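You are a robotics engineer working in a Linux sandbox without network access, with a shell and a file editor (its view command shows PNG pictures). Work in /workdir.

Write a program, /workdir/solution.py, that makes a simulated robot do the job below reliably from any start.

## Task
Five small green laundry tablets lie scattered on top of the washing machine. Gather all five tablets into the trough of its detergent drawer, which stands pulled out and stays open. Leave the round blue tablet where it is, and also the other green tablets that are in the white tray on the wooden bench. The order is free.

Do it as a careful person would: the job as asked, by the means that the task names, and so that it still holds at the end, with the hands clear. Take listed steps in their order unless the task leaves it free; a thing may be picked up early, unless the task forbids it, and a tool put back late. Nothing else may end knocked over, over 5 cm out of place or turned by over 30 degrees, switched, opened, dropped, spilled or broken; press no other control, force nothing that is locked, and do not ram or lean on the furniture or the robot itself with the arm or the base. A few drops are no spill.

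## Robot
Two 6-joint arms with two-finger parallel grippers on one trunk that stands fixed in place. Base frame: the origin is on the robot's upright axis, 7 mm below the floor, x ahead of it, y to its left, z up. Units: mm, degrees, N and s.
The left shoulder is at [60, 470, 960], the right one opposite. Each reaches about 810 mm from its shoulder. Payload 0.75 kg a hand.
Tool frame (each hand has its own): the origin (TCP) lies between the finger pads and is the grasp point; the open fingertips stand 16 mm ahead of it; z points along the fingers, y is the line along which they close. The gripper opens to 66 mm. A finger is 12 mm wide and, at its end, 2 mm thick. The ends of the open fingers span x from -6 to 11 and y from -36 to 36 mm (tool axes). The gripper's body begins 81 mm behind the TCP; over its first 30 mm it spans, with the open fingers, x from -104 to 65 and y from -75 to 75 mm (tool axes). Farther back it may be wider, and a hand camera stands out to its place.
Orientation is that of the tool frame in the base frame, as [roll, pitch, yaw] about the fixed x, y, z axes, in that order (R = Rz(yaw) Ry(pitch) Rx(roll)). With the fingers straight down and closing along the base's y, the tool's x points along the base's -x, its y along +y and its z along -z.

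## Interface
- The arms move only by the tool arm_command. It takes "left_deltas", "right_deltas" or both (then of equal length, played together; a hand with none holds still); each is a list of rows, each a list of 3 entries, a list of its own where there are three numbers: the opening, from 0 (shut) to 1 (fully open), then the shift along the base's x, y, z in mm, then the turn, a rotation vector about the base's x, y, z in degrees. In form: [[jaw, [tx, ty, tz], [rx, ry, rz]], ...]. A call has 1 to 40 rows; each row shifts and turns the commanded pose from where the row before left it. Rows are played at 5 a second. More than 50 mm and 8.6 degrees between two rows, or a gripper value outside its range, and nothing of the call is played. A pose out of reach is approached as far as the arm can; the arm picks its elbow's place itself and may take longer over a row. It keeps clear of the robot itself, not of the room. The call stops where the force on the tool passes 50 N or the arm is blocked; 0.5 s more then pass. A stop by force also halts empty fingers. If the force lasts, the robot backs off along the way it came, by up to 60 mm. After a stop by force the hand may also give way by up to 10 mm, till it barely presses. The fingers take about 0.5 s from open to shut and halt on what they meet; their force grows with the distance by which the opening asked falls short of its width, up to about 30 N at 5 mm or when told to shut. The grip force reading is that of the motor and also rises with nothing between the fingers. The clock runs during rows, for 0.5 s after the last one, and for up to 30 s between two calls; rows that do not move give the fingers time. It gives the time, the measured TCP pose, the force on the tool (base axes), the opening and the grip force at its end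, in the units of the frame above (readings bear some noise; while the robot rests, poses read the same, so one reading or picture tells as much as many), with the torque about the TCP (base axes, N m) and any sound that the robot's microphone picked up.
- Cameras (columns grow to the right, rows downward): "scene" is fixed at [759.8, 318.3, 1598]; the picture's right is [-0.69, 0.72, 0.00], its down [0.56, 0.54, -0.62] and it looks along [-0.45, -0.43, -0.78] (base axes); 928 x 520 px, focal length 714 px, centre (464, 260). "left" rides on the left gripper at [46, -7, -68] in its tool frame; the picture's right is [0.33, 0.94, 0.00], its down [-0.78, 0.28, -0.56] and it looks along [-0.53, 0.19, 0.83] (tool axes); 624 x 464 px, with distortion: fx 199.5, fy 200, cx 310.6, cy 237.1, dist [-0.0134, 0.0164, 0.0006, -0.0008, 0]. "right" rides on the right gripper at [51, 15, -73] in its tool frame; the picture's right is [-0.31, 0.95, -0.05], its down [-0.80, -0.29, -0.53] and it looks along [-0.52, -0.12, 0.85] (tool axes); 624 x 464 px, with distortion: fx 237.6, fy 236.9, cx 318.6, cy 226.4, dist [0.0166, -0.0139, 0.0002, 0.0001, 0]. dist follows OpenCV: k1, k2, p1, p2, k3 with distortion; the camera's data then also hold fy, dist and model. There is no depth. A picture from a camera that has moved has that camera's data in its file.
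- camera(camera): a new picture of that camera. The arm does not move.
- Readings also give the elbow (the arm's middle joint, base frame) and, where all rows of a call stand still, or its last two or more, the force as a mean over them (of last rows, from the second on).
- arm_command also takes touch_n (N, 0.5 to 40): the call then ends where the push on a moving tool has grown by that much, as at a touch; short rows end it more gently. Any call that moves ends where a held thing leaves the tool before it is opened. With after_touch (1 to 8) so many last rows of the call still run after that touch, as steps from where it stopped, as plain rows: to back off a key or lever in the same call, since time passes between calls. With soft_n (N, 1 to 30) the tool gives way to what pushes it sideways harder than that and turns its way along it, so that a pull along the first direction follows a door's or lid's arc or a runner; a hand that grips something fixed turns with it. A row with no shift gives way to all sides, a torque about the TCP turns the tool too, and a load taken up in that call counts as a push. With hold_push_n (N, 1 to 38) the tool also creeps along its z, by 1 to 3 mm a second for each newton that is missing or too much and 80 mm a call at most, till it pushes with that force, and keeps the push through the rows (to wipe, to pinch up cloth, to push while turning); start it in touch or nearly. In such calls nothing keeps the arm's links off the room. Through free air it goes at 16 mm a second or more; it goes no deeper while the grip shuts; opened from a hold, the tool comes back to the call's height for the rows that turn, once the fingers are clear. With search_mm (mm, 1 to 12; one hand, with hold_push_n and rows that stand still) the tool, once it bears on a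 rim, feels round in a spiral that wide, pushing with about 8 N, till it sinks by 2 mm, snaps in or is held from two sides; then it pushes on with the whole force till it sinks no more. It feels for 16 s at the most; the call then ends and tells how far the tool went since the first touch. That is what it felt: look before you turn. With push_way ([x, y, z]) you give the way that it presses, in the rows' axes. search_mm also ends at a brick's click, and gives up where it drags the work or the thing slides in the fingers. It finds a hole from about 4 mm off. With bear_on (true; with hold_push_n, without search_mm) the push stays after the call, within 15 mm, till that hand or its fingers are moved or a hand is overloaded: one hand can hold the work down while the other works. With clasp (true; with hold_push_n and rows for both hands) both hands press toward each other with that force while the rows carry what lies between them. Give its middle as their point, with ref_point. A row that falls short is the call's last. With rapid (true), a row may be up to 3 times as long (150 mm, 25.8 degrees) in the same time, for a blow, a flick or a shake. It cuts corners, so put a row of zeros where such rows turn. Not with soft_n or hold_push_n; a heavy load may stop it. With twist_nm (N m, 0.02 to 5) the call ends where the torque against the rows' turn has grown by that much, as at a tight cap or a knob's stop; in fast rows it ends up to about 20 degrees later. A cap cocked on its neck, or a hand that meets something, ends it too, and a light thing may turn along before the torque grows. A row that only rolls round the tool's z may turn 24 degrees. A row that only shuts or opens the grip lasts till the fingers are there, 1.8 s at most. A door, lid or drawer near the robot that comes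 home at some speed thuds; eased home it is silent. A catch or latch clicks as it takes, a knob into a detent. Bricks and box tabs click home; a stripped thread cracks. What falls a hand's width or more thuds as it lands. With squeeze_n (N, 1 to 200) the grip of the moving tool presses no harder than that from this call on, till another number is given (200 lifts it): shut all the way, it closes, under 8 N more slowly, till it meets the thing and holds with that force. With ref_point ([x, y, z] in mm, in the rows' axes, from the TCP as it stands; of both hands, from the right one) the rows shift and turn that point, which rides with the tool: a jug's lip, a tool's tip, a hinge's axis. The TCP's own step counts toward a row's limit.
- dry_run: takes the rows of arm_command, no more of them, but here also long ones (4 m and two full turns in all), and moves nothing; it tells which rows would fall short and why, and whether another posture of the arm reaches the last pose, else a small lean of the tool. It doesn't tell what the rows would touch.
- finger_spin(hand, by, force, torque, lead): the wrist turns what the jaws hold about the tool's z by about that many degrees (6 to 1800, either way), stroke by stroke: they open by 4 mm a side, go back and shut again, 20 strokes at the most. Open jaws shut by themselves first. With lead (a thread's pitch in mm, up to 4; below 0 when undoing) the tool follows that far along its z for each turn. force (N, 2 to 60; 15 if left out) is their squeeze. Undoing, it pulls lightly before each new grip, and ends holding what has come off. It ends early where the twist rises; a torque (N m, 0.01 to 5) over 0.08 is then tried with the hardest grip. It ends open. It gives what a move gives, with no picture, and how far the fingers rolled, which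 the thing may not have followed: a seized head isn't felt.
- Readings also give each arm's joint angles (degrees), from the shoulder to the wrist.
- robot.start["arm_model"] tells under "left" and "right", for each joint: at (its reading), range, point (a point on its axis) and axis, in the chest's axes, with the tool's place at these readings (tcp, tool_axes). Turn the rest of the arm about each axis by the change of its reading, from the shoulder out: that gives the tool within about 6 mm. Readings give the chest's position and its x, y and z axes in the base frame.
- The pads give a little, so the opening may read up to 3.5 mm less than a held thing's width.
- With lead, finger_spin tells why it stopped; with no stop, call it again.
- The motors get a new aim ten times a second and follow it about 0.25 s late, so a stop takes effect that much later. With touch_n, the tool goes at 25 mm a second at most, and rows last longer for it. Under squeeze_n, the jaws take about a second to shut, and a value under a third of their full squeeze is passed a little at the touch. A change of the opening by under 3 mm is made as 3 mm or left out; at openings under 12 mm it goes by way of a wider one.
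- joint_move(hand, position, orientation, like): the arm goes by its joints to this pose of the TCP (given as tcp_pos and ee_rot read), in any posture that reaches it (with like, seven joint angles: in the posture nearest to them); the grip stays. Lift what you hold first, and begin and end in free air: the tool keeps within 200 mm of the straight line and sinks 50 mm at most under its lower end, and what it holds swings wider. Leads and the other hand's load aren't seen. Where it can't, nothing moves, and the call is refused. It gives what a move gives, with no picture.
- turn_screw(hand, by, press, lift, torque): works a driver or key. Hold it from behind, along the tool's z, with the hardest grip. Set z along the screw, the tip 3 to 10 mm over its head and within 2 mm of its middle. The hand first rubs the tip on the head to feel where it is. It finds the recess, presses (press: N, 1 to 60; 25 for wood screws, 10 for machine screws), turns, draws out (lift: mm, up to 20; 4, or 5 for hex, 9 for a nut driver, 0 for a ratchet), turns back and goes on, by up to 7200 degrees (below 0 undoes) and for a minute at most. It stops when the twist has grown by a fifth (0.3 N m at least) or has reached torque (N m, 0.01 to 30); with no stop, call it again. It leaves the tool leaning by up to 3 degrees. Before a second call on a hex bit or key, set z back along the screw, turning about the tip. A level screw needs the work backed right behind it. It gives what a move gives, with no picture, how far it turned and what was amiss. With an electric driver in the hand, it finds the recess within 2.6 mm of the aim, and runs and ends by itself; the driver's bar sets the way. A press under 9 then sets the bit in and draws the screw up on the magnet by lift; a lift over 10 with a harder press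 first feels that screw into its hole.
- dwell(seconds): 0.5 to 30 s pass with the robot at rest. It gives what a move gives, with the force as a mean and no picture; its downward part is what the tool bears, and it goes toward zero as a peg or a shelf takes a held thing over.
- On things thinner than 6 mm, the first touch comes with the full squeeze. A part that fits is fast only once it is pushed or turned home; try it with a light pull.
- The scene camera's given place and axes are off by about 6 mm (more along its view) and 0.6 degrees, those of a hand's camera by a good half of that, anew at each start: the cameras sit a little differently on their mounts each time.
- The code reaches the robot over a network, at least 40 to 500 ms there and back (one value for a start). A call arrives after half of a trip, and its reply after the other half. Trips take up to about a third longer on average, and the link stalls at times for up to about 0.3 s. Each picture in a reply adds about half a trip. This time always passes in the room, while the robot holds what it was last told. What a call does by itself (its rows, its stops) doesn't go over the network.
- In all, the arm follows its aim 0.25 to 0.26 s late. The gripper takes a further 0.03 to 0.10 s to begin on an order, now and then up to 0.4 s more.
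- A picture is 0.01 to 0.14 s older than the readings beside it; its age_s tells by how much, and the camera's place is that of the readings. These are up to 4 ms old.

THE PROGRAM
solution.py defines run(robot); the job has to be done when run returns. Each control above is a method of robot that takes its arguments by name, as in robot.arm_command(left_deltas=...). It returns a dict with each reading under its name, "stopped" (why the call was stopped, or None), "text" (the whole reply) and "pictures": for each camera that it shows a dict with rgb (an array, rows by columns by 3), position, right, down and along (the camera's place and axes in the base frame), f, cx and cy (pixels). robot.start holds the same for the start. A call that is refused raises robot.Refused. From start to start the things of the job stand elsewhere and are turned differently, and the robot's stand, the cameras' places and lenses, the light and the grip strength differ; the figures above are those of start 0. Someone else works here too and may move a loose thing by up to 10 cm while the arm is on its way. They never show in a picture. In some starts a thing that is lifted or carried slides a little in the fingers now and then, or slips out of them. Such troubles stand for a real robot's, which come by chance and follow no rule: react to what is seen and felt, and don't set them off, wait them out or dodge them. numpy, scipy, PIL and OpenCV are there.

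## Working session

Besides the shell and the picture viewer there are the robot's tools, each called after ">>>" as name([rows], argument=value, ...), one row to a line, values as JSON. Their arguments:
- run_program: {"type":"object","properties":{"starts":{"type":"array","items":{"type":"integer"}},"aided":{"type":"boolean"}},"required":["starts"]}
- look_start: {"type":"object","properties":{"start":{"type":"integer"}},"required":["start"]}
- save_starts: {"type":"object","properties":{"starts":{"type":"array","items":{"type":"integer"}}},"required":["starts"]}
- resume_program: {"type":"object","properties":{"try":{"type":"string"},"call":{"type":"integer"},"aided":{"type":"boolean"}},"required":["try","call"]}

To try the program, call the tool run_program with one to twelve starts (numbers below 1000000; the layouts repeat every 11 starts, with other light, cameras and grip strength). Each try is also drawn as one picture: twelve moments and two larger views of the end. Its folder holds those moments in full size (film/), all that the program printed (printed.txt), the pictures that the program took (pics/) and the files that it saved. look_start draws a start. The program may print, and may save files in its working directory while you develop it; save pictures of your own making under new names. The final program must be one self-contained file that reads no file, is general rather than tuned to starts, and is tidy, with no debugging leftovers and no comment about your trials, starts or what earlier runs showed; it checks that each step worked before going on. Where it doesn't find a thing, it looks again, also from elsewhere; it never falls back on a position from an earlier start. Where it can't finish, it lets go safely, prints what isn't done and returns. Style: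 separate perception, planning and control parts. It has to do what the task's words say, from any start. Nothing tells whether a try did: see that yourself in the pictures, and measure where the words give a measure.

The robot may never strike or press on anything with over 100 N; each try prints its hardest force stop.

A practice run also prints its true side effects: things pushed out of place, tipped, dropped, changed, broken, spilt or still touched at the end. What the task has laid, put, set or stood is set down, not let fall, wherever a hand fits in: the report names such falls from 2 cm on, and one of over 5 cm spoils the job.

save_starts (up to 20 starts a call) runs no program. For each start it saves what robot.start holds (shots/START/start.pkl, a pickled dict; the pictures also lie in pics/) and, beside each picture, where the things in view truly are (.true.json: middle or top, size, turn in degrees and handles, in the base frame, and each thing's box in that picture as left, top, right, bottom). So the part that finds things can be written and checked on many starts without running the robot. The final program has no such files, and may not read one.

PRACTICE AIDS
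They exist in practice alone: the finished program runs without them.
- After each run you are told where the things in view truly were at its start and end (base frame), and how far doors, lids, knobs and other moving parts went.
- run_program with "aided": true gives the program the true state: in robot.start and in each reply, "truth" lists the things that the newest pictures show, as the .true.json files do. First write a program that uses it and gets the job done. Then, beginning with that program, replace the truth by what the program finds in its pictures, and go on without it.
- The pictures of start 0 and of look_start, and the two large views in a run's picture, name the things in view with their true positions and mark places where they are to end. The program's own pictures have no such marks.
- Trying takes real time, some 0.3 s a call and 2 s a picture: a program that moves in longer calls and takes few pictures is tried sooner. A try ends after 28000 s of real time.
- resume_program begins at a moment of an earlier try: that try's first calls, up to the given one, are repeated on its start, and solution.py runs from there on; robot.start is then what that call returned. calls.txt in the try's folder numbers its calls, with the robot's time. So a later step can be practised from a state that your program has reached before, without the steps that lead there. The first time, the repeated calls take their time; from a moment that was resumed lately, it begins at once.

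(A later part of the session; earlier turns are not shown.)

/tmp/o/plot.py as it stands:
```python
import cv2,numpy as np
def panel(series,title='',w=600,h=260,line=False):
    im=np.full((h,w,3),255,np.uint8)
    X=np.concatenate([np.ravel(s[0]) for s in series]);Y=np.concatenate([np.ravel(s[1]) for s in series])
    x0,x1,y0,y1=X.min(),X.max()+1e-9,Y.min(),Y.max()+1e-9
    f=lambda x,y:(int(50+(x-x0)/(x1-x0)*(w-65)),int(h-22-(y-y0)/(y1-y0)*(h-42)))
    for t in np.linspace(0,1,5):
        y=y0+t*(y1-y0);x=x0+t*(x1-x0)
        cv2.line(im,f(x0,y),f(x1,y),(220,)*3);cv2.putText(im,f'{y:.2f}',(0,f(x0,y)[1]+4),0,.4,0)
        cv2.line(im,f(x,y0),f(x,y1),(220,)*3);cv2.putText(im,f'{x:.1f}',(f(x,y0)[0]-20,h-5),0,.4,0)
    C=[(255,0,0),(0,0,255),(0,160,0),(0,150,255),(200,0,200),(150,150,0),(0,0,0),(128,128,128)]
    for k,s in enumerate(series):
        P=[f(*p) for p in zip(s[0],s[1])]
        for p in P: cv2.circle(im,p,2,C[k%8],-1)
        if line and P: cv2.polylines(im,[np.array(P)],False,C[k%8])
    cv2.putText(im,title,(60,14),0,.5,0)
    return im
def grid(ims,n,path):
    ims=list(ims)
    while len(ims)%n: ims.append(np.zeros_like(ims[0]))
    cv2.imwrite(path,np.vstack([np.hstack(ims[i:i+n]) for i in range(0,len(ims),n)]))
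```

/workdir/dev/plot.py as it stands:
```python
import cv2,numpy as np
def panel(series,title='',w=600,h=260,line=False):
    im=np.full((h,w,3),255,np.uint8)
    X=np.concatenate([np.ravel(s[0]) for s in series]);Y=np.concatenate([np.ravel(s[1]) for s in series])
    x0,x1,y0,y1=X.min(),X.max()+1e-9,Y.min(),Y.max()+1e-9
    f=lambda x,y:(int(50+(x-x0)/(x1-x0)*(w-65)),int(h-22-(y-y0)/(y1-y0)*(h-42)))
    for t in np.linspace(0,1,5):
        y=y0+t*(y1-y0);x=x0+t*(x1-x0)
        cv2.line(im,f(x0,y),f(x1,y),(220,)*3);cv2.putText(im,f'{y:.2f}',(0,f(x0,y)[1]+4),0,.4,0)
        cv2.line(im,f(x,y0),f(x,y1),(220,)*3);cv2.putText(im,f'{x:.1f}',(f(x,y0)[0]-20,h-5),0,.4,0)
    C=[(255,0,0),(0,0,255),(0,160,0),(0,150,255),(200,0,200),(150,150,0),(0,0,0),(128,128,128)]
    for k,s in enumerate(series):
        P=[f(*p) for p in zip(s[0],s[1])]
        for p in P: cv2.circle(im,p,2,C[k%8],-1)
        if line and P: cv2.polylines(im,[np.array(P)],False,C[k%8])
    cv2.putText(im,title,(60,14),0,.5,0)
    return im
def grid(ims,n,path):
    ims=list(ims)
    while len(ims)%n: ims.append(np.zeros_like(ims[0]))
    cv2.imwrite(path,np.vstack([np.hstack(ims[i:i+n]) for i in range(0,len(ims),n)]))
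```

View /tmp/p.png

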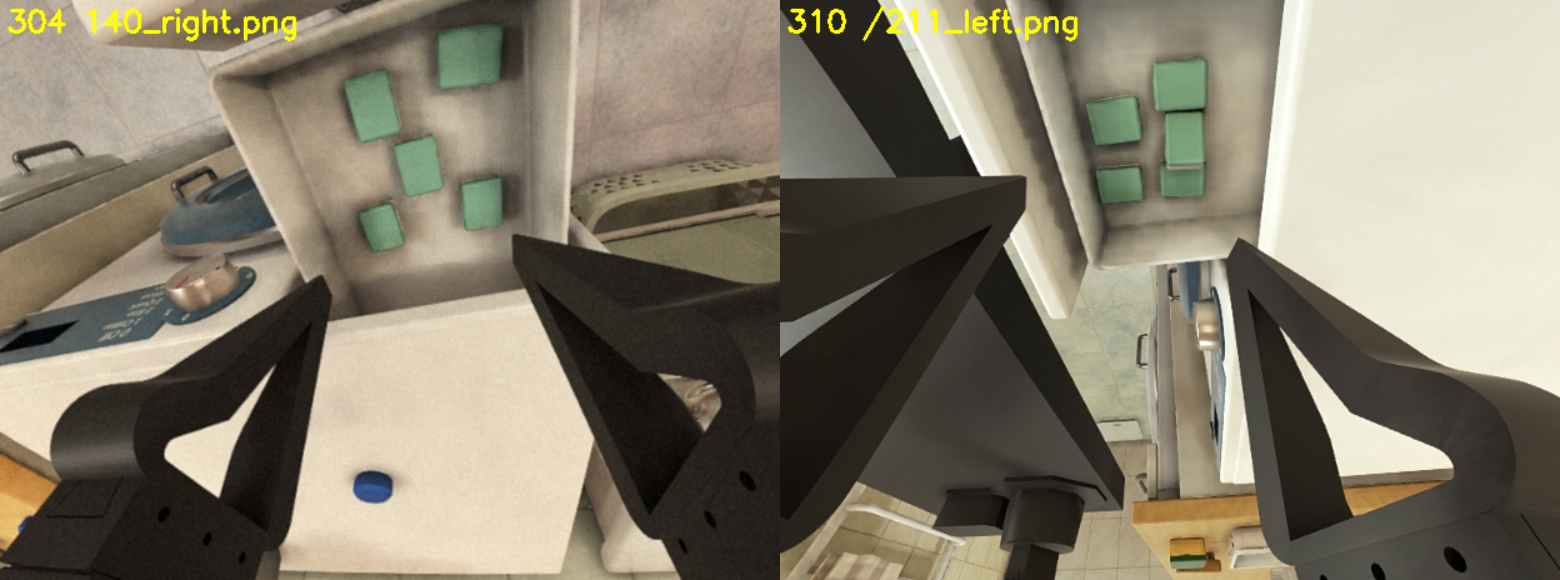

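>>> run_program(starts=[4107,18342,77215,130989,246813,351170,468022,590431,613578,725904,839267,951386])

```text
start 4107: the program ran to its end; ended at 454 s after 200 calls; force stops 0; side effects: none; picture: runs/016_start4107/film.png
truly, at the start (base frame, mm): laundry tablet middle [565.0, 65.0, 876.0], turned -158.0 degrees; inside of the detergent drawer top [341.0, 160.0, 769.0], turned -92.0 degrees; laundry tablet middle [610.0, -59.0, 876.0], turned 151.0 degrees; laundry tablet middle [608.0, -173.0, 876.0], turned -35.0 degrees; laundry tablet middle [608.0, -118.0, 876.0], turned 16.0 degrees; laundry tablet middle [497.0, -78.0, 876.0], turned -127.0 degrees; washing machine programme dial middle [401.0, -24.0, 808.0], turned to 0.0 degrees (shut 0.0, open 250.0); washing machine start button middle [398.0, -299.0, 795.0], slid to -0.0 (shut 0.0, open 3.0); laundry tablet middle [445.0, -450.0, 918.0], turned -92.0 degrees; laundry tablet middle [495.0, -452.0, 918.0], turned -65.0 degrees; laundry tablet middle [443.0, -495.0, 918.0], turned -83.0 degrees; sponge middle [338.0, -521.0, 921.0]; pod tray middle [468.0, -496.0, 923.0], turned -92.0 degrees; laundry tablet middle [493.0, -497.0, 918.0], turned -56.0 degrees; cistern tablet middle [631.0, 33.0, 876.0], turned -92.0 degrees; detergent drawer middle [336.0, 161.0, 797.0], slid to 187.0 (shut 0.0, open 200.0)
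truly, at the end (base frame, mm): laundry tablet middle [334.0, 206.0, 777.0], turned -3.0 degrees; inside of the detergent drawer top [341.0, 160.0, 769.0], turned -92.0 degrees; laundry tablet middle [308.0, 160.0, 777.0], turned -4.0 degrees; laundry tablet middle [382.0, 135.0, 777.0], turned -3.0 degrees; laundry tablet middle [383.0, 181.0, 777.0], turned 177.0 degrees; laundry tablet middle [341.0, 112.0, 777.0], turned 174.0 degrees; sponge middle [338.0, -521.0, 921.0]; laundry tablet middle [445.0, -450.0, 918.0], turned -92.0 degrees; laundry tablet middle [443.0, -495.0, 918.0], turned -83.0 degrees; laundry tablet middle [441.0, -540.0, 918.0], turned -74.0 degrees; pod tray middle [468.0, -496.0, 923.0], turned -92.0 degrees; laundry tablet middle [495.0, -452.0, 918.0], turned -65.0 degrees; laundry tablet middle [493.0, -497.0, 918.0], turned -56.0 degrees; laundry tablet middle [491.0, -542.0, 918.0], turned -47.0 degrees; nail brush middle [314.0, -675.0, 922.0], turned -39.0 degrees; dryer water tank middle [410.0, -513.0, 810.0], turned -92.0 degrees
truly, parts that move: washing machine programme dial turns from 0 (shut) to 250 (open) degrees: 0 at the start, 0 to 0 on the way, 0 at the end; washing machine start button slides from 0 (shut) to 3 (open) mm: -0 at the start, -0 to -0 on the way, -0 at the end; detergent drawer slides from 0 (shut) to 200 (open) mm: 187 at the start, 187 to 187 on the way, 187 at the end; washing machine drum turns from 0 (shut) to 360 (open) degrees: 0 at the start, 0 to 0 on the way, 0 at the end; soap dispenser battery cover turns from 0 (shut) to 115 (open) degrees: -0 at the start, -0 to -0 on the way, -0 at the end
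A step didn't work: the fingers didn't close on the tablet
Done: all five tablets lie in the detergent drawer.

start 18342: the program ran to its end; ended at 421 s after 180 calls; force stops 0; side effects: none; picture: runs/016_start18342/film.png
truly, at the start (base frame, mm): laundry tablet middle [568.0, 142.0, 877.0], turned 170.0 degrees; inside of the detergent drawer top [350.0, 128.0, 770.0], turned -90.0 degrees; laundry tablet middle [553.0, -52.0, 877.0], turned 32.0 degrees; laundry tablet middle [505.0, -120.0, 877.0], turned -149.0 degrees; laundry tablet middle [463.0, -210.0, 877.0], turned -169.0 degrees; laundry tablet middle [595.0, -182.0, 877.0], turned 103.0 degrees; detergent drawer middle [346.0, 128.0, 798.0], slid to 159.3 (shut 0.0, open 200.0); washing machine start button middle [397.0, -329.0, 796.0], slid to -0.0 (shut 0.0, open 3.0); laundry tablet middle [449.0, -478.0, 919.0], turned -90.0 degrees; washing machine programme dial middle [390.0, -54.0, 809.0], turned to 0.0 degrees (shut 0.0, open 250.0); laundry tablet middle [499.0, -478.0, 919.0], turned -63.0 degrees; laundry tablet middle [448.0, -523.0, 919.0], turned -81.0 degrees; pod tray middle [473.0, -523.0, 924.0], turned -90.0 degrees; laundry tablet middle [498.0, -523.0, 919.0], turned -54.0 degrees; cistern tablet middle [624.0, -434.0, 915.0], turned -90.0 degrees; cistern tablet middle [616.0, -43.0, 877.0], turned -90.0 degrees
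truly, at the end (base frame, mm): laundry tablet middle [311.0, 87.0, 778.0], turned -1.0 degrees; inside of the detergent drawer top [350.0, 128.0, 770.0], turned -90.0 degrees; laundry tablet middle [308.0, 136.0, 778.0], turned 0.0 degrees; laundry tablet middle [365.0, 84.0, 778.0], turned -92.0 degrees; laundry tablet middle [349.0, 139.0, 778.0], turned -89.0 degrees; laundry tablet middle [386.0, 151.0, 778.0], turned 179.0 degrees; sponge middle [350.0, -558.0, 922.0]; laundry tablet middle [449.0, -478.0, 919.0], turned -90.0 degrees; laundry tablet middle [448.0, -523.0, 919.0], turned -81.0 degrees; pod tray middle [473.0, -523.0, 924.0], turned -90.0 degrees; laundry tablet middle [499.0, -478.0, 919.0], turned -63.0 degrees; laundry tablet middle [448.0, -568.0, 919.0], turned -72.0 degrees; laundry tablet middle [498.0, -523.0, 919.0], turned -54.0 degrees; laundry tablet middle [498.0, -568.0, 919.0], turned -45.0 degrees; nail brush middle [350.0, -694.0, 923.0], turned 5.0 degrees; washing machine start button middle [397.0, -329.0, 796.0], slid to -0.0 (shut 0.0, open 3.0)
truly, parts that move: detergent drawer slides from 0 (shut) to 200 (open) mm: 159.3 at the start, 159.3 to 159.3 on the way, 159.3 at the end; washing machine start button slides from 0 (shut) to 3 (open) mm: -0 at the start, -0 to -0 on the way, -0 at the end; washing machine programme dial turns from 0 (shut) to 250 (open) degrees: 0 at the start, 0 to 0 on the way, 0 at the end; washing machine door turns from 0 (shut) to 130 (open) degrees: 0 at the start, 0 to 0 on the way, 0 at the end
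Done: all five tablets lie in the detergent drawer.

start 77215: the program ran to its end; ended at 254 s after 91 calls; force stops 0; side effects: none; picture: runs/016_start77215/film.png
truly, at the start (base frame, mm): laundry tablet middle [630.0, -421.0, 862.0], turned 90.0 degrees; inside of the detergent drawer top [370.0, -267.0, 755.0], turned -128.0 degrees; laundry tablet middle [484.0, -447.0, 862.0], turned -121.0 degrees; laundry tablet middle [403.0, -608.0, 862.0], turned 46.0 degrees; laundry tablet middle [351.0, -669.0, 862.0], turned -130.0 degrees; laundry tablet middle [484.0, -637.0, 862.0], turned 120.0 degrees; washing machine programme dial middle [317.0, -458.0, 795.0], turned to 0.0 degrees (shut 0.0, open 250.0); detergent drawer middle [367.0, -264.0, 784.0], slid to 195.1 (shut 0.0, open 200.0); cistern tablet middle [550.0, -529.0, 863.0], turned -128.0 degrees
truly, at the end (base frame, mm): laundry tablet middle [421.0, -280.0, 763.0], turned 52.0 degrees; inside of the detergent drawer top [370.0, -267.0, 755.0], turned -128.0 degrees; laundry tablet middle [397.0, -233.0, 763.0], turned -127.0 degrees; laundry tablet middle [378.0, -330.0, 763.0], turned 51.0 degrees; laundry tablet middle [371.0, -268.0, 763.0], turned -128.0 degrees; laundry tablet middle [342.0, -305.0, 763.0], turned -133.0 degrees; washing machine programme dial middle [317.0, -458.0, 795.0], turned to 0.0 degrees (shut 0.0, open 250.0); cistern tablet middle [550.0, -529.0, 863.0], turned -128.0 degrees; detergent drawer middle [367.0, -264.0, 784.0], slid to 195.1 (shut 0.0, open 200.0); washing machine start button middle [154.0, -678.0, 782.0], slid to -0.0 (shut 0.0, open 3.0)
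truly, parts that move: washing machine programme dial turns from 0 (shut) to 250 (open) degrees: 0 at the start, 0 to 0 on the way, 0 at the end; detergent drawer slides from 0 (shut) to 200 (open) mm: 195.1 at the start, 195.1 to 195.1 on the way, 195.1 at the end; washing machine start button slides from 0 (shut) to 3 (open) mm: -0 at the start, -0 to -0 on the way, -0 at the end; washing machine door turns from 0 (shut) to 130 (open) degrees: 0 at the start, 0 to 0 on the way, 0 at the end
Done: all five tablets lie in the detergent drawer.

start 130989: the program ran to its end; ended at 369 s after 163 calls; force stops 0; side effects: none; picture: runs/016_start130989/film.png
truly, at the start (base frame, mm): laundry tablet middle [485.0, 150.0, 877.0], turned -45.0 degrees; inside of the detergent drawer top [328.0, 94.0, 770.0], turned -95.0 degrees; laundry tablet middle [529.0, 51.0, 877.0], turned -58.0 degrees; laundry tablet middle [493.0, -59.0, 877.0], turned 171.0 degrees; laundry tablet middle [506.0, -197.0, 877.0], turned -82.0 degrees; laundry tablet middle [614.0, -133.0, 877.0], turned 54.0 degrees; detergent drawer middle [324.0, 95.0, 798.0], slid to 195.7 (shut 0.0, open 200.0); washing machine programme dial middle [388.0, -94.0, 809.0], turned to 0.0 degrees (shut 0.0, open 250.0); washing machine start button middle [371.0, -368.0, 796.0], slid to -0.0 (shut 0.0, open 3.0); cistern tablet middle [632.0, 82.0, 877.0], turned -95.0 degrees; laundry tablet middle [409.0, -521.0, 919.0], turned -95.0 degrees; sponge middle [280.0, -549.0, 923.0]; laundry tablet middle [405.0, -566.0, 919.0], turned -86.0 degrees; pod tray middle [430.0, -568.0, 924.0], turned -95.0 degrees; laundry tablet middle [455.0, -571.0, 919.0], turned -59.0 degrees
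truly, at the end (base frame, mm): laundry tablet middle [325.0, 49.0, 778.0], turned -95.0 degrees; inside of the detergent drawer top [329.0, 94.0, 770.0], turned -95.0 degrees; laundry tablet middle [283.0, 76.0, 778.0], turned 174.0 degrees; laundry tablet middle [371.0, 68.0, 778.0], turned 174.0 degrees; laundry tablet middle [331.0, 117.0, 778.0], turned -97.0 degrees; laundry tablet middle [375.0, 113.0, 778.0], turned 174.0 degrees; sponge middle [280.0, -549.0, 923.0]; laundry tablet middle [409.0, -521.0, 919.0], turned -95.0 degrees; laundry tablet middle [459.0, -526.0, 919.0], turned -68.0 degrees; pod tray middle [430.0, -568.0, 924.0], turned -95.0 degrees; laundry tablet middle [455.0, -571.0, 919.0], turned -59.0 degrees; laundry tablet middle [401.0, -611.0, 919.0], turned -77.0 degrees; washing machine start button middle [371.0, -368.0, 796.0], slid to -0.0 (shut 0.0, open 3.0); nail brush middle [302.0, -715.0, 923.0], turned -22.0 degrees; dryer water tank middle [371.0, -583.0, 811.0], turned -95.0 degrees; cistern tablet middle [588.0, -493.0, 915.0], turned -95.0 degrees
truly, parts that move: detergent drawer slides from 0 (shut) to 200 (open) mm: 195.7 at the start, 194.9 to 195.7 on the way, 194.9 at the end; washing machine programme dial turns from 0 (shut) to 250 (open) degrees: 0 at the start, 0 to 0 on the way, 0 at the end; washing machine start button slides from 0 (shut) to 3 (open) mm: -0 at the start, -0 to -0 on the way, -0 at the end; washing machine door turns from 0 (shut) to 130 (open) degrees: 0 at the start, 0 to 0 on the way, 0 at the end
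Done: all five tablets lie in the detergent drawer.

start 246813: the program ran to its end; ended at 221 s after 90 calls; force stops 0; side effects: none; picture: runs/016_start246813/film.png
truly, at the start (base frame, mm): laundry tablet middle [630.0, -421.0, 862.0], turned 90.0 degrees; inside of the detergent drawer top [370.0, -267.0, 755.0], turned -128.0 degrees; laundry tablet middle [484.0, -447.0, 862.0], turned -121.0 degrees; laundry tablet middle [403.0, -608.0, 862.0], turned 46.0 degrees; laundry tablet middle [351.0, -669.0, 862.0], turned -130.0 degrees; laundry tablet middle [484.0, -637.0, 862.0], turned 120.0 degrees; washing machine programme dial middle [317.0, -458.0, 795.0], turned to 0.0 degrees (shut 0.0, open 250.0); cistern tablet middle [550.0, -529.0, 863.0], turned -128.0 degrees; detergent drawer middle [367.0, -264.0, 784.0], slid to 195.1 (shut 0.0, open 200.0); washing machine start button middle [154.0, -678.0, 782.0], slid to -0.0 (shut 0.0, open 3.0)
truly, at the end (base frame, mm): laundry tablet middle [397.0, -233.0, 763.0], turned 139.0 degrees; inside of the detergent drawer top [370.0, -267.0, 755.0], turned -128.0 degrees; laundry tablet middle [343.0, -306.0, 763.0], turned -128.0 degrees; laundry tablet middle [372.0, -269.0, 763.0], turned 52.0 degrees; laundry tablet middle [421.0, -279.0, 763.0], turned 142.0 degrees; laundry tablet middle [392.0, -315.0, 763.0], turned 137.0 degrees; washing machine programme dial middle [317.0, -458.0, 795.0], turned to 0.0 degrees (shut 0.0, open 250.0); cistern tablet middle [550.0, -529.0, 863.0], turned -128.0 degrees; detergent drawer middle [367.0, -264.0, 784.0], slid to 195.1 (shut 0.0, open 200.0); washing machine start button middle [154.0, -678.0, 782.0], slid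 to -0.0 (shut 0.0, open 3.0)
truly, parts that move: washing machine programme dial turns from 0 (shut) to 250 (open) degrees: 0 at the start, 0 to 0 on the way, 0 at the end; detergent drawer slides from 0 (shut) to 200 (open) mm: 195.1 at the start, 195.1 to 195.1 on the way, 195.1 at the end; washing machine start button slides from 0 (shut) to 3 (open) mm: -0 at the start, -0 to -0 on the way, -0 at the end; washing machine door turns from 0 (shut) to 130 (open) degrees: 0 at the start, 0 to 0 on the way, 0 at the end; washing machine drum turns from 0 (shut) to 360 (open) degrees: 0 at the start, 0 to 0 on the way, 0 at the end
Done: all five tablets lie in the detergent drawer.

start 351170: the program ran to its end; ended at 241 s after 90 calls; force stops 0; side effects: none; picture: runs/016_start351170/film.png
truly, at the start (base frame, mm): laundry tablet middle [630.0, -420.0, 862.0], turned 90.0 degrees; inside of the detergent drawer top [371.0, -267.0, 755.0], turned -128.0 degrees; laundry tablet middle [484.0, -447.0, 862.0], turned -121.0 degrees; laundry tablet middle [404.0, -607.0, 862.0], turned 46.0 degrees; laundry tablet middle [351.0, -669.0, 862.0], turned -130.0 degrees; laundry tablet middle [484.0, -637.0, 862.0], turned 120.0 degrees; washing machine programme dial middle [317.0, -457.0, 795.0], turned to 0.0 degrees (shut 0.0, open 250.0); cistern tablet middle [550.0, -529.0, 863.0], turned -128.0 degrees; detergent drawer middle [367.0, -264.0, 784.0], slid to 195.1 (shut 0.0, open 200.0)
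truly, at the end (base frame, mm): laundry tablet middle [418.0, -277.0, 763.0], turned 54.0 degrees; inside of the detergent drawer top [371.0, -267.0, 755.0], turned -128.0 degrees; laundry tablet middle [396.0, -234.0, 763.0], turned -128.0 degrees; laundry tablet middle [354.0, -227.0, 763.0], turned -38.0 degrees; laundry tablet middle [363.0, -279.0, 763.0], turned -128.0 degrees; laundry tablet middle [380.0, -334.0, 763.0], turned -129.0 degrees; washing machine programme dial middle [317.0, -457.0, 795.0], turned to 0.0 degrees (shut 0.0, open 250.0); cistern tablet middle [550.0, -529.0, 863.0], turned -128.0 degrees; detergent drawer middle [367.0, -264.0, 784.0], slid to 195.1 (shut 0.0, open 200.0); washing machine start button middle [154.0, -678.0, 782.0], slid to -0.0 (shut 0.0, open 3.0)
truly, parts that move: washing machine programme dial turns from 0 (shut) to 250 (open) degrees: 0 at the start, 0 to 0 on the way, 0 at the end; detergent drawer slides from 0 (shut) to 200 (open) mm: 195.1 at the start, 195.1 to 195.1 on the way, 195.1 at the end; washing machine start button slides from 0 (shut) to 3 (open) mm: -0 at the start, -0 to -0 on the way, -0 at the end; washing machine door turns from 0 (shut) to 130 (open) degrees: 0 at the start, 0 to 0 on the way, 0 at the end; washing machine drum turns from 0 (shut) to 360 (open) degrees: 0 at the start, 0 to 0 on the way, 0 at the end
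Done: all five tablets lie in the detergent drawer.

start 468022: the program ran to its end; ended at 483 s after 177 calls; force stops 0; side effects: none; picture: runs/016_start468022/film.png
truly, at the start (base frame, mm): laundry tablet middle [568.0, 142.0, 877.0], turned 170.0 degrees; inside of the detergent drawer top [350.0, 128.0, 770.0], turned -90.0 degrees; laundry tablet middle [553.0, -52.0, 877.0], turned 32.0 degrees; laundry tablet middle [505.0, -120.0, 877.0], turned -149.0 degrees; laundry tablet middle [463.0, -210.0, 877.0], turned -169.0 degrees; laundry tablet middle [595.0, -182.0, 877.0], turned 103.0 degrees; washing machine start button middle [397.0, -329.0, 796.0], slid to -0.0 (shut 0.0, open 3.0); washing machine programme dial middle [390.0, -54.0, 809.0], turned to 0.0 degrees (shut 0.0, open 250.0); laundry tablet middle [449.0, -478.0, 919.0], turned -90.0 degrees; laundry tablet middle [499.0, -478.0, 919.0], turned -63.0 degrees; laundry tablet middle [448.0, -523.0, 919.0], turned -81.0 degrees; pod tray middle [473.0, -523.0, 924.0], turned -90.0 degrees; sponge middle [350.0, -558.0, 922.0]; laundry tablet middle [498.0, -523.0, 919.0], turned -54.0 degrees; cistern tablet middle [616.0, -43.0, 877.0], turned -90.0 degrees; laundry tablet middle [448.0, -568.0, 919.0], turned -72.0 degrees
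truly, at the end (base frame, mm): laundry tablet middle [313.0, 89.0, 778.0], turned -1.0 degrees; inside of the detergent drawer top [350.0, 128.0, 770.0], turned -90.0 degrees; laundry tablet middle [302.0, 136.0, 778.0], turned -5.0 degrees; laundry tablet middle [341.0, 150.0, 778.0], turned 0.0 degrees; laundry tablet middle [385.0, 105.0, 778.0], turned -88.0 degrees; laundry tablet middle [381.0, 159.0, 778.0], turned 180.0 degrees; sponge middle [350.0, -558.0, 922.0]; laundry tablet middle [449.0, -478.0, 919.0], turned -90.0 degrees; laundry tablet middle [448.0, -523.0, 919.0], turned -81.0 degrees; pod tray middle [473.0, -523.0, 924.0], turned -90.0 degrees; laundry tablet middle [499.0, -478.0, 919.0], turned -63.0 degrees; laundry tablet middle [448.0, -568.0, 919.0], turned -72.0 degrees; laundry tablet middle [498.0, -523.0, 919.0], turned -54.0 degrees; laundry tablet middle [498.0, -568.0, 919.0], turned -45.0 degrees; nail brush middle [350.0, -694.0, 923.0], turned 5.0 degrees; washing machine start button middle [397.0, -329.0, 796.0], slid to -0.0 (shut 0.0, open 3.0)
truly, parts that move: washing machine start button slides from 0 (shut) to 3 (open) mm: -0 at the start, -0 to -0 on the way, -0 at the end; washing machine programme dial turns from 0 (shut) to 250 (open) degrees: 0 at the start, 0 to 0 on the way, 0 at the end; detergent drawer slides from 0 (shut) to 200 (open) mm: 159.3 at the start, 159.3 to 159.3 on the way, 159.3 at the end; washing machine door turns from 0 (shut) to 130 (open) degrees: 0 at the start, 0 to 0 on the way, 0 at the end
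Done: all five tablets lie in the detergent drawer.

start 590431: the program ran to its end; ended at 237 s after 93 calls; force stops 0; side effects: none; picture: runs/016_start590431/film.png
truly, at the start (base frame, mm): laundry tablet middle [630.0, -421.0, 862.0], turned 90.0 degrees; inside of the detergent drawer top [370.0, -267.0, 755.0], turned -128.0 degrees; laundry tablet middle [484.0, -447.0, 862.0], turned -121.0 degrees; laundry tablet middle [403.0, -608.0, 862.0], turned 46.0 degrees; laundry tablet middle [351.0, -669.0, 862.0], turned -130.0 degrees; laundry tablet middle [484.0, -637.0, 862.0], turned 120.0 degrees; washing machine programme dial middle [317.0, -458.0, 795.0], turned to 0.0 degrees (shut 0.0, open 250.0); cistern tablet middle [550.0, -529.0, 863.0], turned -128.0 degrees; detergent drawer middle [367.0, -264.0, 784.0], slid to 195.1 (shut 0.0, open 200.0); washing machine start button middle [154.0, -678.0, 782.0], slid to -0.0 (shut 0.0, open 3.0)
truly, at the end (base frame, mm): laundry tablet middle [408.0, -287.0, 763.0], turned 82.0 degrees; inside of the detergent drawer top [371.0, -268.0, 755.0], turned -128.0 degrees; laundry tablet middle [364.0, -307.0, 763.0], turned -128.0 degrees; laundry tablet middle [321.0, -277.0, 763.0], turned 51.0 degrees; laundry tablet middle [412.0, -237.0, 763.0], turned -129.0 degrees; laundry tablet middle [353.0, -223.0, 763.0], turned -39.0 degrees; washing machine programme dial middle [317.0, -458.0, 795.0], turned to 0.0 degrees (shut 0.0, open 250.0); cistern tablet middle [550.0, -529.0, 863.0], turned -128.0 degrees; detergent drawer middle [368.0, -265.0, 784.0], slid to 194.4 (shut 0.0, open 200.0); washing machine start button middle [154.0, -678.0, 782.0], slid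 to -0.0 (shut 0.0, open 3.0)
truly, parts that move: washing machine programme dial turns from 0 (shut) to 250 (open) degrees: 0 at the start, 0 to 0 on the way, 0 at the end; detergent drawer slides from 0 (shut) to 200 (open) mm: 195.1 at the start, 194.4 to 197.8 on the way, 194.4 at the end; washing machine start button slides from 0 (shut) to 3 (open) mm: -0 at the start, -0 to -0 on the way, -0 at the end; washing machine door turns from 0 (shut) to 130 (open) degrees: 0 at the start, 0 to 0 on the way, 0 at the end
Done: all five tablets lie in the detergent drawer.

start 613578: the program ran to its end; ended at 383 s after 159 calls; force stops 0; side effects: none; picture: runs/016_start613578/film.png
truly, at the start (base frame, mm): laundry tablet middle [587.0, 47.0, 874.0], turned 54.0 degrees; inside of the detergent drawer top [331.0, 53.0, 767.0], turned -91.0 degrees; laundry tablet middle [476.0, 29.0, 874.0], turned 56.0 degrees; laundry tablet middle [494.0, -204.0, 874.0], turned -24.0 degrees; laundry tablet middle [599.0, -253.0, 874.0], turned 5.0 degrees; laundry tablet middle [700.0, -123.0, 874.0], turned 86.0 degrees; washing machine programme dial middle [384.0, -130.0, 807.0], turned to 0.0 degrees (shut 0.0, open 250.0); detergent drawer middle [327.0, 54.0, 796.0], slid to 173.4 (shut 0.0, open 200.0); cistern tablet middle [612.0, -49.0, 875.0], turned -91.0 degrees; washing machine start button middle [389.0, -404.0, 794.0], slid to -0.0 (shut 0.0, open 3.0); sponge middle [319.0, -541.0, 920.0]
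truly, at the end (base frame, mm): laundry tablet middle [378.0, 8.0, 775.0], turned 27.0 degrees; inside of the detergent drawer top [331.0, 53.0, 767.0], turned -91.0 degrees; laundry tablet middle [289.0, 33.0, 775.0], turned -93.0 degrees; laundry tablet middle [377.0, 76.0, 775.0], turned 90.0 degrees; laundry tablet middle [332.0, 31.0, 775.0], turned 180.0 degrees; laundry tablet middle [325.0, 76.0, 775.0], turned 179.0 degrees; sponge middle [319.0, -541.0, 920.0]; laundry tablet middle [490.0, -554.0, 916.0], turned -64.0 degrees; pod tray middle [464.0, -599.0, 921.0], turned -91.0 degrees; washing machine start button middle [389.0, -404.0, 794.0], slid to -0.0 (shut 0.0, open 3.0); laundry tablet middle [489.0, -644.0, 916.0], turned -46.0 degrees; dryer water tank middle [407.0, -618.0, 809.0], turned -91.0 degrees; cistern tablet middle [616.0, -511.0, 913.0], turned -91.0 degrees; nail brush middle [339.0, -792.0, 921.0], turned -3.0 degrees; washing machine programme dial middle [384.0, -130.0, 807.0], turned to 0.0 degrees (shut 0.0, open 250.0)
truly, parts that move: washing machine programme dial turns from 0 (shut) to 250 (open) degrees: 0 at the start, 0 to 0 on the way, 0 at the end; detergent drawer slides from 0 (shut) to 200 (open) mm: 173.4 at the start, 173.4 to 173.4 on the way, 173.4 at the end; washing machine start button slides from 0 (shut) to 3 (open) mm: -0 at the start, -0 to -0 on the way, -0 at the end; washing machine door turns from 0 (shut) to 130 (open) degrees: 0 at the start, 0 to 0 on the way, 0 at the end
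Done: all five tablets lie in the detergent drawer.

start 725904: the program ran to its end; ended at 378 s after 158 calls; force stops 0; side effects: none; picture: runs/016_start725904/film.png
truly, at the start (base frame, mm): laundry tablet middle [536.0, 92.0, 868.0], turned 81.0 degrees; inside of the detergent drawer top [349.0, 144.0, 761.0], turned -88.0 degrees; laundry tablet middle [539.0, 33.0, 868.0], turned 4.0 degrees; laundry tablet middle [563.0, -25.0, 868.0], turned 67.0 degrees; laundry tablet middle [588.0, -159.0, 868.0], turned -19.0 degrees; laundry tablet middle [523.0, 160.0, 868.0], turned -165.0 degrees; washing machine programme dial middle [432.0, -35.0, 800.0], turned to 0.0 degrees (shut 0.0, open 250.0); detergent drawer middle [345.0, 144.0, 789.0], slid to 194.0 (shut 0.0, open 200.0); washing machine start button middle [453.0, -308.0, 787.0], slid to -0.0 (shut 0.0, open 3.0); cistern tablet middle [588.0, 120.0, 868.0], turned -88.0 degrees; laundry tablet middle [512.0, -455.0, 910.0], turned -88.0 degrees; sponge middle [391.0, -497.0, 913.0]; laundry tablet middle [562.0, -453.0, 910.0], turned -61.0 degrees; laundry tablet middle [514.0, -500.0, 910.0], turned -79.0 degrees
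truly, at the end (base frame, mm): laundry tablet middle [395.0, 170.0, 769.0], turned 93.0 degrees; inside of the detergent drawer top [349.0, 144.0, 761.0], turned -88.0 degrees; laundry tablet middle [347.0, 192.0, 769.0], turned 93.0 degrees; laundry tablet middle [361.0, 121.0, 769.0], turned 93.0 degrees; laundry tablet middle [307.0, 120.0, 769.0], turned -87.0 degrees; laundry tablet middle [399.0, 117.0, 769.0], turned -178.0 degrees; sponge middle [391.0, -497.0, 913.0]; laundry tablet middle [512.0, -455.0, 910.0], turned -88.0 degrees; laundry tablet middle [514.0, -500.0, 910.0], turned -79.0 degrees; laundry tablet middle [516.0, -545.0, 910.0], turned -70.0 degrees; pod tray middle [539.0, -499.0, 915.0], turned -88.0 degrees; nail brush middle [403.0, -667.0, 914.0], turned -19.0 degrees; laundry tablet middle [562.0, -453.0, 910.0], turned -61.0 degrees; laundry tablet middle [564.0, -498.0, 910.0], turned -52.0 degrees; laundry tablet middle [566.0, -543.0, 910.0], turned -43.0 degrees; dryer water tank middle [483.0, -521.0, 802.0], turned -88.0 degrees
truly, parts that move: washing machine programme dial turns from 0 (shut) to 250 (open) degrees: 0 at the start, 0 to 0 on the way, 0 at the end; detergent drawer slides from 0 (shut) to 200 (open) mm: 194 at the start, 194 to 194 on the way, 194 at the end; washing machine start button slides from 0 (shut) to 3 (open) mm: -0 at the start, -0 to -0 on the way, -0 at the end
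A step didn't work: the fingers didn't close on the tablet
Done: all five tablets lie in the detergent drawer.

start 839267: the program ran to its end; ended at 334 s after 137 calls; force stops 0; side effects: none; picture: runs/016_start839267/film.png
truly, at the start (base frame, mm): laundry tablet middle [485.0, 171.0, 877.0], turned 57.0 degrees; inside of the detergent drawer top [319.0, 103.0, 770.0], turned -83.0 degrees; laundry tablet middle [553.0, 75.0, 877.0], turned 39.0 degrees; laundry tablet middle [541.0, -18.0, 877.0], turned 46.0 degrees; laundry tablet middle [507.0, -163.0, 877.0], turned 132.0 degrees; laundry tablet middle [646.0, -106.0, 877.0], turned -40.0 degrees; washing machine programme dial middle [399.0, -71.0, 810.0], turned to 0.0 degrees (shut 0.0, open 250.0); detergent drawer middle [315.0, 103.0, 799.0], slid to 178.1 (shut 0.0, open 200.0); washing machine start button middle [439.0, -343.0, 797.0], slid to -0.0 (shut 0.0, open 3.0); cistern tablet middle [614.0, 44.0, 878.0], turned -83.0 degrees; sponge middle [388.0, -504.0, 923.0]
truly, at the end (base frame, mm): laundry tablet middle [315.0, 149.0, 778.0], turned 97.0 degrees; inside of the detergent drawer top [319.0, 103.0, 770.0], turned -83.0 degrees; laundry tablet middle [273.0, 121.0, 778.0], turned -83.0 degrees; laundry tablet middle [303.0, 70.0, 778.0], turned -53.0 degrees; laundry tablet middle [354.0, 128.0, 778.0], turned 7.0 degrees; laundry tablet middle [359.0, 83.0, 778.0], turned 6.0 degrees; sponge middle [388.0, -504.0, 923.0]; laundry tablet middle [509.0, -485.0, 919.0], turned -83.0 degrees; laundry tablet middle [514.0, -529.0, 919.0], turned -74.0 degrees; pod tray middle [539.0, -526.0, 924.0], turned -83.0 degrees; laundry tablet middle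 [558.0, -479.0, 919.0], turned -56.0 degrees; laundry tablet middle [519.0, -574.0, 919.0], turned -65.0 degrees; laundry tablet middle [563.0, -524.0, 919.0], turned -47.0 degrees; nail brush middle [456.0, -680.0, 924.0], turned -39.0 degrees; washing machine start button middle [439.0, -343.0, 797.0], slid to -0.0 (shut 0.0, open 3.0); laundry tablet middle [569.0, -568.0, 919.0], turned -38.0 degrees
truly, parts that move: washing machine programme dial turns from 0 (shut) to 250 (open) degrees: 0 at the start, 0 to 0 on the way, 0 at the end; detergent drawer slides from 0 (shut) to 200 (open) mm: 178.1 at the start, 178 to 178.1 on the way, 178 at the end; washing machine start button slides from 0 (shut) to 3 (open) mm: -0 at the start, -0 to -0 on the way, -0 at the end; washing machine door turns from 0 (shut) to 130 (open) degrees: 0 at the start, 0 to 0 on the way, 0 at the end; washing machine drum turns from 0 (shut) to 360 (open) degrees: 0 at the start, 0 to 0 on the way, 0 at the end
Done: all five tablets lie in the detergent drawer.

start 951386: the program ran to its end; ended at 245 s after 93 calls; force stops 0; side effects: none; picture: runs/016_start951386/film.png
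truly, at the start (base frame, mm): laundry tablet middle [518.0, 39.0, 879.0], turned 125.0 degrees; inside of the detergent drawer top [319.0, -45.0, 772.0], turned -86.0 degrees; laundry tablet middle [554.0, -56.0, 879.0], turned -136.0 degrees; laundry tablet middle [566.0, -281.0, 879.0], turned -34.0 degrees; laundry tablet middle [594.0, -352.0, 879.0], turned -66.0 degrees; laundry tablet middle [641.0, -243.0, 879.0], turned 122.0 degrees; washing machine programme dial middle [372.0, -224.0, 811.0], turned to 0.0 degrees (shut 0.0, open 250.0); cistern tablet middle [593.0, -127.0, 879.0], turned -86.0 degrees; detergent drawer middle [315.0, -45.0, 800.0], slid to 160.5 (shut 0.0, open 200.0); washing machine start button middle [398.0, -497.0, 798.0], slid to -0.0 (shut 0.0, open 3.0); basin pop-up stopper middle [705.0, 606.0, 776.0], slid to 10.0 (shut 0.0, open 10.0)
truly, at the end (base frame, mm): laundry tablet middle [272.0, -70.0, 780.0], turned -85.0 degrees; inside of the detergent drawer top [319.0, -45.0, 772.0], turned -86.0 degrees; laundry tablet middle [267.0, -15.0, 780.0], turned 3.0 degrees; laundry tablet middle [312.0, -62.0, 780.0], turned 4.0 degrees; laundry tablet middle [331.0, -1.0, 780.0], turned 93.0 degrees; laundry tablet middle [359.0, -61.0, 780.0], turned 95.0 degrees; washing machine start button middle [398.0, -497.0, 798.0], slid to -0.0 (shut 0.0, open 3.0); sponge middle [340.0, -732.0, 925.0]; washing machine programme dial middle [372.0, -224.0, 811.0], turned to 0.0 degrees (shut 0.0, open 250.0); pod tray middle [488.0, -686.0, 926.0], turned -86.0 degrees; laundry tablet middle [513.0, -684.0, 921.0], turned -50.0 degrees; cistern tablet middle [632.0, -586.0, 917.0], turned -86.0 degrees; dryer water tank middle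 [433.0, -709.0, 813.0], turned -86.0 degrees
truly, parts that move: washing machine programme dial turns from 0 (shut) to 250 (open) degrees: 0 at the start, 0 to 0 on the way, 0 at the end; detergent drawer slides from 0 (shut) to 200 (open) mm: 160.5 at the start, 160.5 to 160.5 on the way, 160.5 at the end; washing machine start button slides from 0 (shut) to 3 (open) mm: -0 at the start, -0 to -0 on the way, -0 at the end; basin pop-up stopper slides from 0 (shut) to 10 (open) mm: 10 at the start, 10 to 10 on the way, 10 at the end
Done: all five tablets lie in the detergent drawer.
```

```bash
cd /workdir && head -c 700 runs/016_start4107/calls.txt; ls runs/016_start4107; ls runs/016_start4107/pics | grep png | tr '\n' ' ' | sed 's/.png//g;s/_left/L/g;s/_right/R/g;s/_scene/S/g'; echo;  ls runs/016_start725904/pics | grep png | tr '\n' ' ' | sed 's/.png//g;s/_left/L/g;s/_right/R/g;s/_scene/S/g'
```

```text
1 1.9 s joint_move
2 3.5 s joint_move
3 3.6 s camera
4 12.4 s joint_move
5 16.0 s arm_command
6 16.1 s camera
7 21.2 s arm_command
8 21.3 s camera
9 24.8 s arm_command
10 24.9 s camera
11 25.5 s camera
12 28.5 s arm_command
13 28.6 s camera
14 31.2 s arm_command
15 33.2 s arm_command
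16 34.6 s arm_command
17 36.0 s arm_command
18 36.1 s camera
19 39.5 s arm_command
20 41.5 s arm_command
21 41.6 s camera
22 51.3 s arm_command
23 54.7 s arm_command
24 56.9 s arm_command
25 59.3 s arm_command
26 62.9 s arm_command
27 64.9 s arm_command
28 64.9 s camera
29 66.8 s camera
30 71.9 s arm_command
31 72.6 s joint_move
32 77.0 s arm_command
33 77.1 s camera
34 82.0 s arm_command
35 82.0 s camera
36 86.calls.txt
film
film.png
pics
printed.txt
solution.py
000L 000R 000S 003S 007L 010L 012L 013S 015L 021L 025L 035L 036S 042R 044R 047R 049R 053R 057R 067R 068S 073L 077L 081L 090L 091S 096R 099R 103R 110R 111S 115L 120L 123L 132L 133S 138R 140R 143R 150R 151S 153R 158R 162R 168R 169S 173L 179L 182L 189L 190S 194R 197R 201R 207R 208S 212L 217L 221L 229L 230S 232L 
000L 000R 000S 003S 007L 010L 012L 013S 016L 021L 025L 033L 034S 036L 043L 047L 055L 056S 058L 062L 066L 075L 076S 081R 083R 086R 088R 095R 099R 106R 107S 112L 115L 118L 125L 126S 130R 132R 136R 139R 146R 147S 151L 157L 164L 165S 167L 170L 173L 182L 183S 185L 
```

```bash
cd /workdir && python - <<'E'
import glob,cv2,numpy as np
rows=[]
for s,ns in ((4107,(140,143,150,158)),(725904,(151,157,164,170))):
    ims=[]
    for n in ns:
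        f=glob.glob(f'/workdir/runs/016_start{s}/pics/{n:03d}_*.png')[0]
        im=cv2.imread(f);cv2.putText(im,f'{s} {n}',(5,25),0,.8,(0,255,255),2);ims.append(cv2.resize(im,(468,348),interpolation=cv2.INTER_AREA))
    rows.append(np.hstack(ims))
cv2.imwrite('/tmp/p.png',np.vstack(rows))
E
```

```text
(no output)
```

View /tmp/p.png

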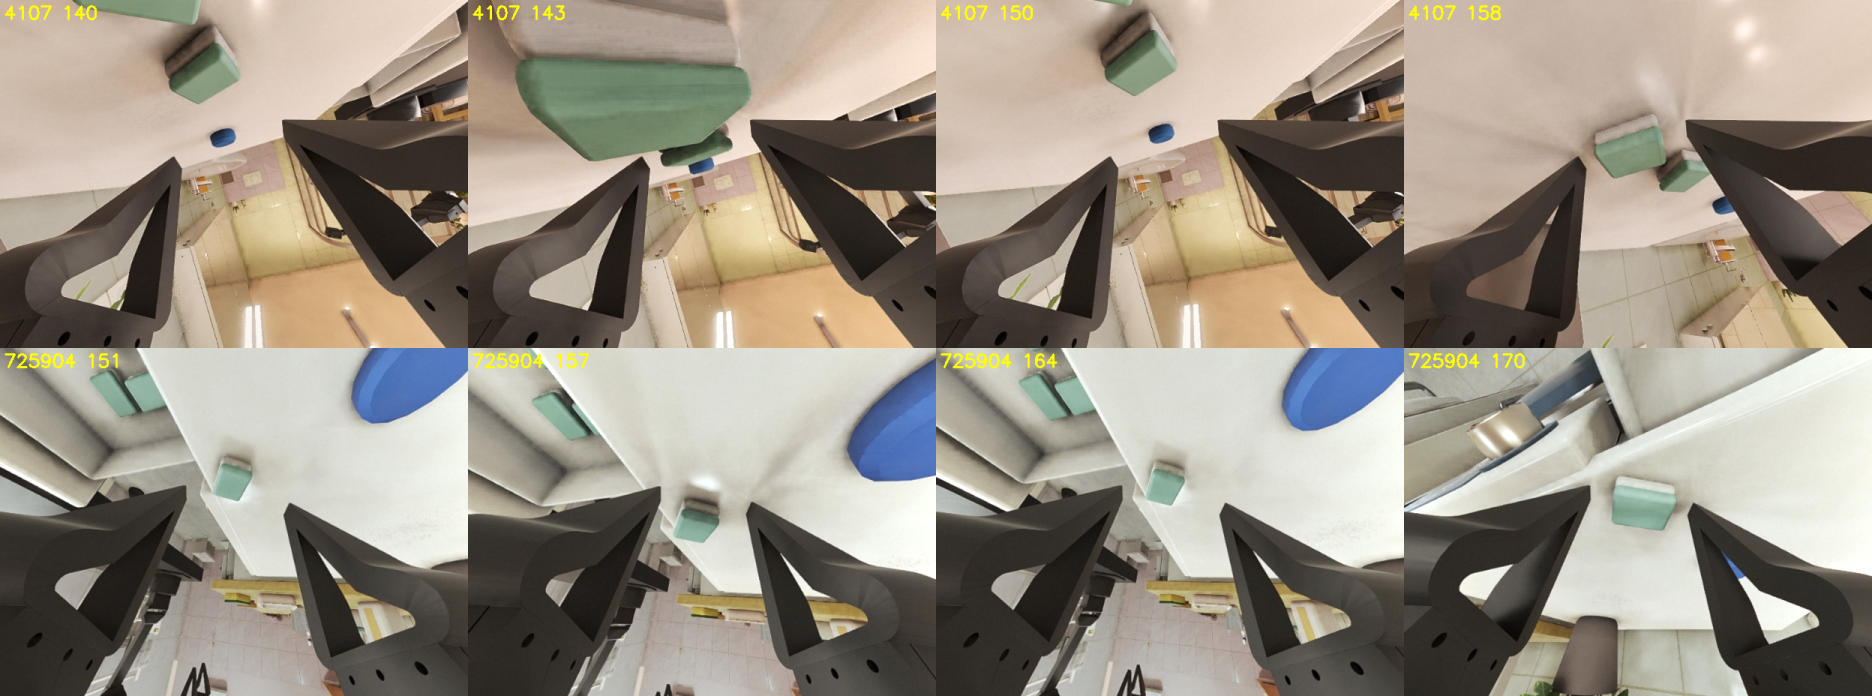

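>>> save_starts(starts=[4107,725904])

```text
shots/4107: start.pkl, pics/000_scene.true.json, pics/000_right.true.json, pics/000_left.true.json
shots/725904: start.pkl, pics/000_scene.true.json, pics/000_right.true.json, pics/000_left.true.json
```

```bash
cd /workdir && cat dev/r1.py dev/lib.py
```

```text
"replay the looks of runs: agreement and error of the things found against the truth"
from lib import *
from multiprocessing import Pool
cv2.setNumThreads(1)
def setup(name):
    d=rundir(name);s=int(name.split('start')[1]);st,rec=pickle.load(open(d+'/rec.pkl','rb'))
    mounts={h:measure_mount(Picture(st['pictures'][h]),inverse(pose_of(st,h))@Picture(st['pictures'][h]).stated) for h in HANDS};ch={h:Chain(st,h) for h in HANDS}
    stated={h:inverse(pose_of(st,h))@Picture(st['pictures'][h]).stated for h in HANDS}
    L=[(n,c,Picture(x)) for n,c,x in looks(d)]
    L=[(n,c,p,None if c=='scene' else ch[c].solve(p.stated@inverse(stated[c]))) for n,c,p in L]
    f=f'/tmp/stand_{name}.pkl'
    if not os.path.exists(f): pickle.dump([(0,search_machine(L[0][2])[0])],open(f,'wb'))
    return s,World(pickle.load(open(f,'rb'))[0][1],mounts),ch,L
def one(name):
    s,w,ch,L=setup(name);out=[];t0=time.time();T=true_things(s)
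    for n,c,p,q in L[:LIM]:
        if c=='scene':
            a=w.see_scene(p)
            if out and LIM<100: continue
        else: a=w.see_from_hand(p,ch[c],q)
        E=[min(length(t.centre-u.centre) for u in T) for t in w.fit.things if t.blur<8 and not t.in_drawer];E=[e for e in E if e<20]
        if LIM>100:
            x=f"D{len(w.tablets(True))}/{w.counted}T{len(w.tablets(False))}{'f'*sum(t.face>0 for t in w.things)}{'' if a else 'X'}"
            if not out or out[-1].split(':')[1]!=x: out.append(f'{n}:{x}')
            continue
        out.append(f"{n}{c[0]}:{100*w.fit.agreement(.65):.0f}{'' if a else 'X'}/{np.median(E) if E else 0:.0f}")
    return f'{name} {time.time()-t0:.0f}s '+' '.join(out)
if __name__=='__main__':
    LIM=int(sys.argv[1]);print('\n'.join(Pool(2).map(one,sys.argv[2:] or ['009_start0']+[f'010_start{k}' for k in (2,3,5,6,7,9)],1)))
import glob,pickle,sys,time
for _f in sorted(glob.glob('/workdir/src/*.py')): exec(compile(open(_f).read(),_f,'exec'))
import tr
from plot import panel,grid
np.set_printoptions(precision=1,suppress=True,linewidth=200)
FR,CAMS=pickle.load(open('/workdir/dev/frames.pkl','rb'))
def true_machine(s):
    O,yaw,o=FR[s%11]; return upright(*O,yaw)@frame((-88,0,0)),o
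_tt={}
def true_tabs(s):
    if s%11 not in _tt:
        M,_=true_machine(s)
        _tt[s%11]=[inverse(M)@upright(*t['centre'][:2],M[2,3],t['yaw']) for t in tr.tabs(s)]
    return _tt[s%11]
def dots(im,px,col,z=1,r=1):
    for p in np.reshape(px,(-1,2)):
        if np.isfinite(p).all() and abs(p).max()<5000: cv2.circle(im,(int((p[0]+.5)*z),int((p[1]+.5)*z)),r,col,-1)
def bgr(p,z=1): return cv2.resize(p.rgb[...,::-1].astype(np.uint8),None,fx=z,fy=z,interpolation=cv2.INTER_CUBIC)
def pose_of(r,h): return frame(r[h+'_tcp_pos'],Rotation.from_euler('xyz',r[h+'_ee_rot'],degrees=True).as_matrix())
def true_things(s):
    M,_=true_machine(s)
    return [Thing(t) for t in true_tabs(s)]+[Thing(inverse(M)@upright(*t['centre'][:2],M[2,3],0),blue=True) for t in tr.things(s)['cistern tablet'] if t['centre'][2]<M[2,3]+25]
def grade(things,s):
    T=true_things(s);E=[];extra=[]
    for a in things:
        b=min([t for t in T if t.blue==a.blue],key=lambda t:length(t.centre-a.centre));d=length(b.centre-a.centre)
        if d>25 or a.face: extra.append((a.centre.round().astype(int).tolist(),a.face,int(a.blue),round(a.blur)))
        else: E.append((d,0 if a.blue else abs(wrap(heading(a.foot[:3,0])-heading(b.foot[:3,0]),180)),a.blur))
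    return np.array(E).reshape(-1,3),extra
def overlay(fit,z=1):
    p=fit.picture;v,o=fit.state();im=bgr(p,z);m=match_edges(p,v,o,4,fit.hidden);c=fit.closeness()
    dots(im,m.pixels[c>.4],(0,160,0),z);dots(im,m.pixels[c<=.4],(0,0,255),z)
    for t in fit.things:
        px=p.project(v,apply(t.body,BLUE_HULL if t.blue else TABLET_HULL))
        if np.isfinite(px).all(): cv2.polylines(im,[cv2.convexHull(np.int32((px+.5)*z))],True,(0,0,255) if t.face else (255,0,255))
    return im
import json,os
def load_pic(f):
    d=json.load(open(f[:-4]+'.json'));d['rgb']=cv2.imread(f)[...,::-1];return d
def looks(run):
    "sequence of (n, cam, data) for the looks of a run"
    F=sorted(glob.glob(run+'/pics/*.png'))[3:];st,rec=pickle.load(open(run+'/rec.pkl','rb'))
    N=dict(zip([i+1 for i,r in enumerate(rec) if r[0]=='camera'],F))
    seen=set()
    for l in open(run+'/log.txt'):
        w=l.split()
        if w[1] in('look','BADLOOK') and w[0] not in seen: seen.add(w[0]);yield int(w[0]),w[2],load_pic(N[int(w[0])])
def rundir(a): return sorted(glob.glob('/workdir/runs/*'+a))[-1]
```

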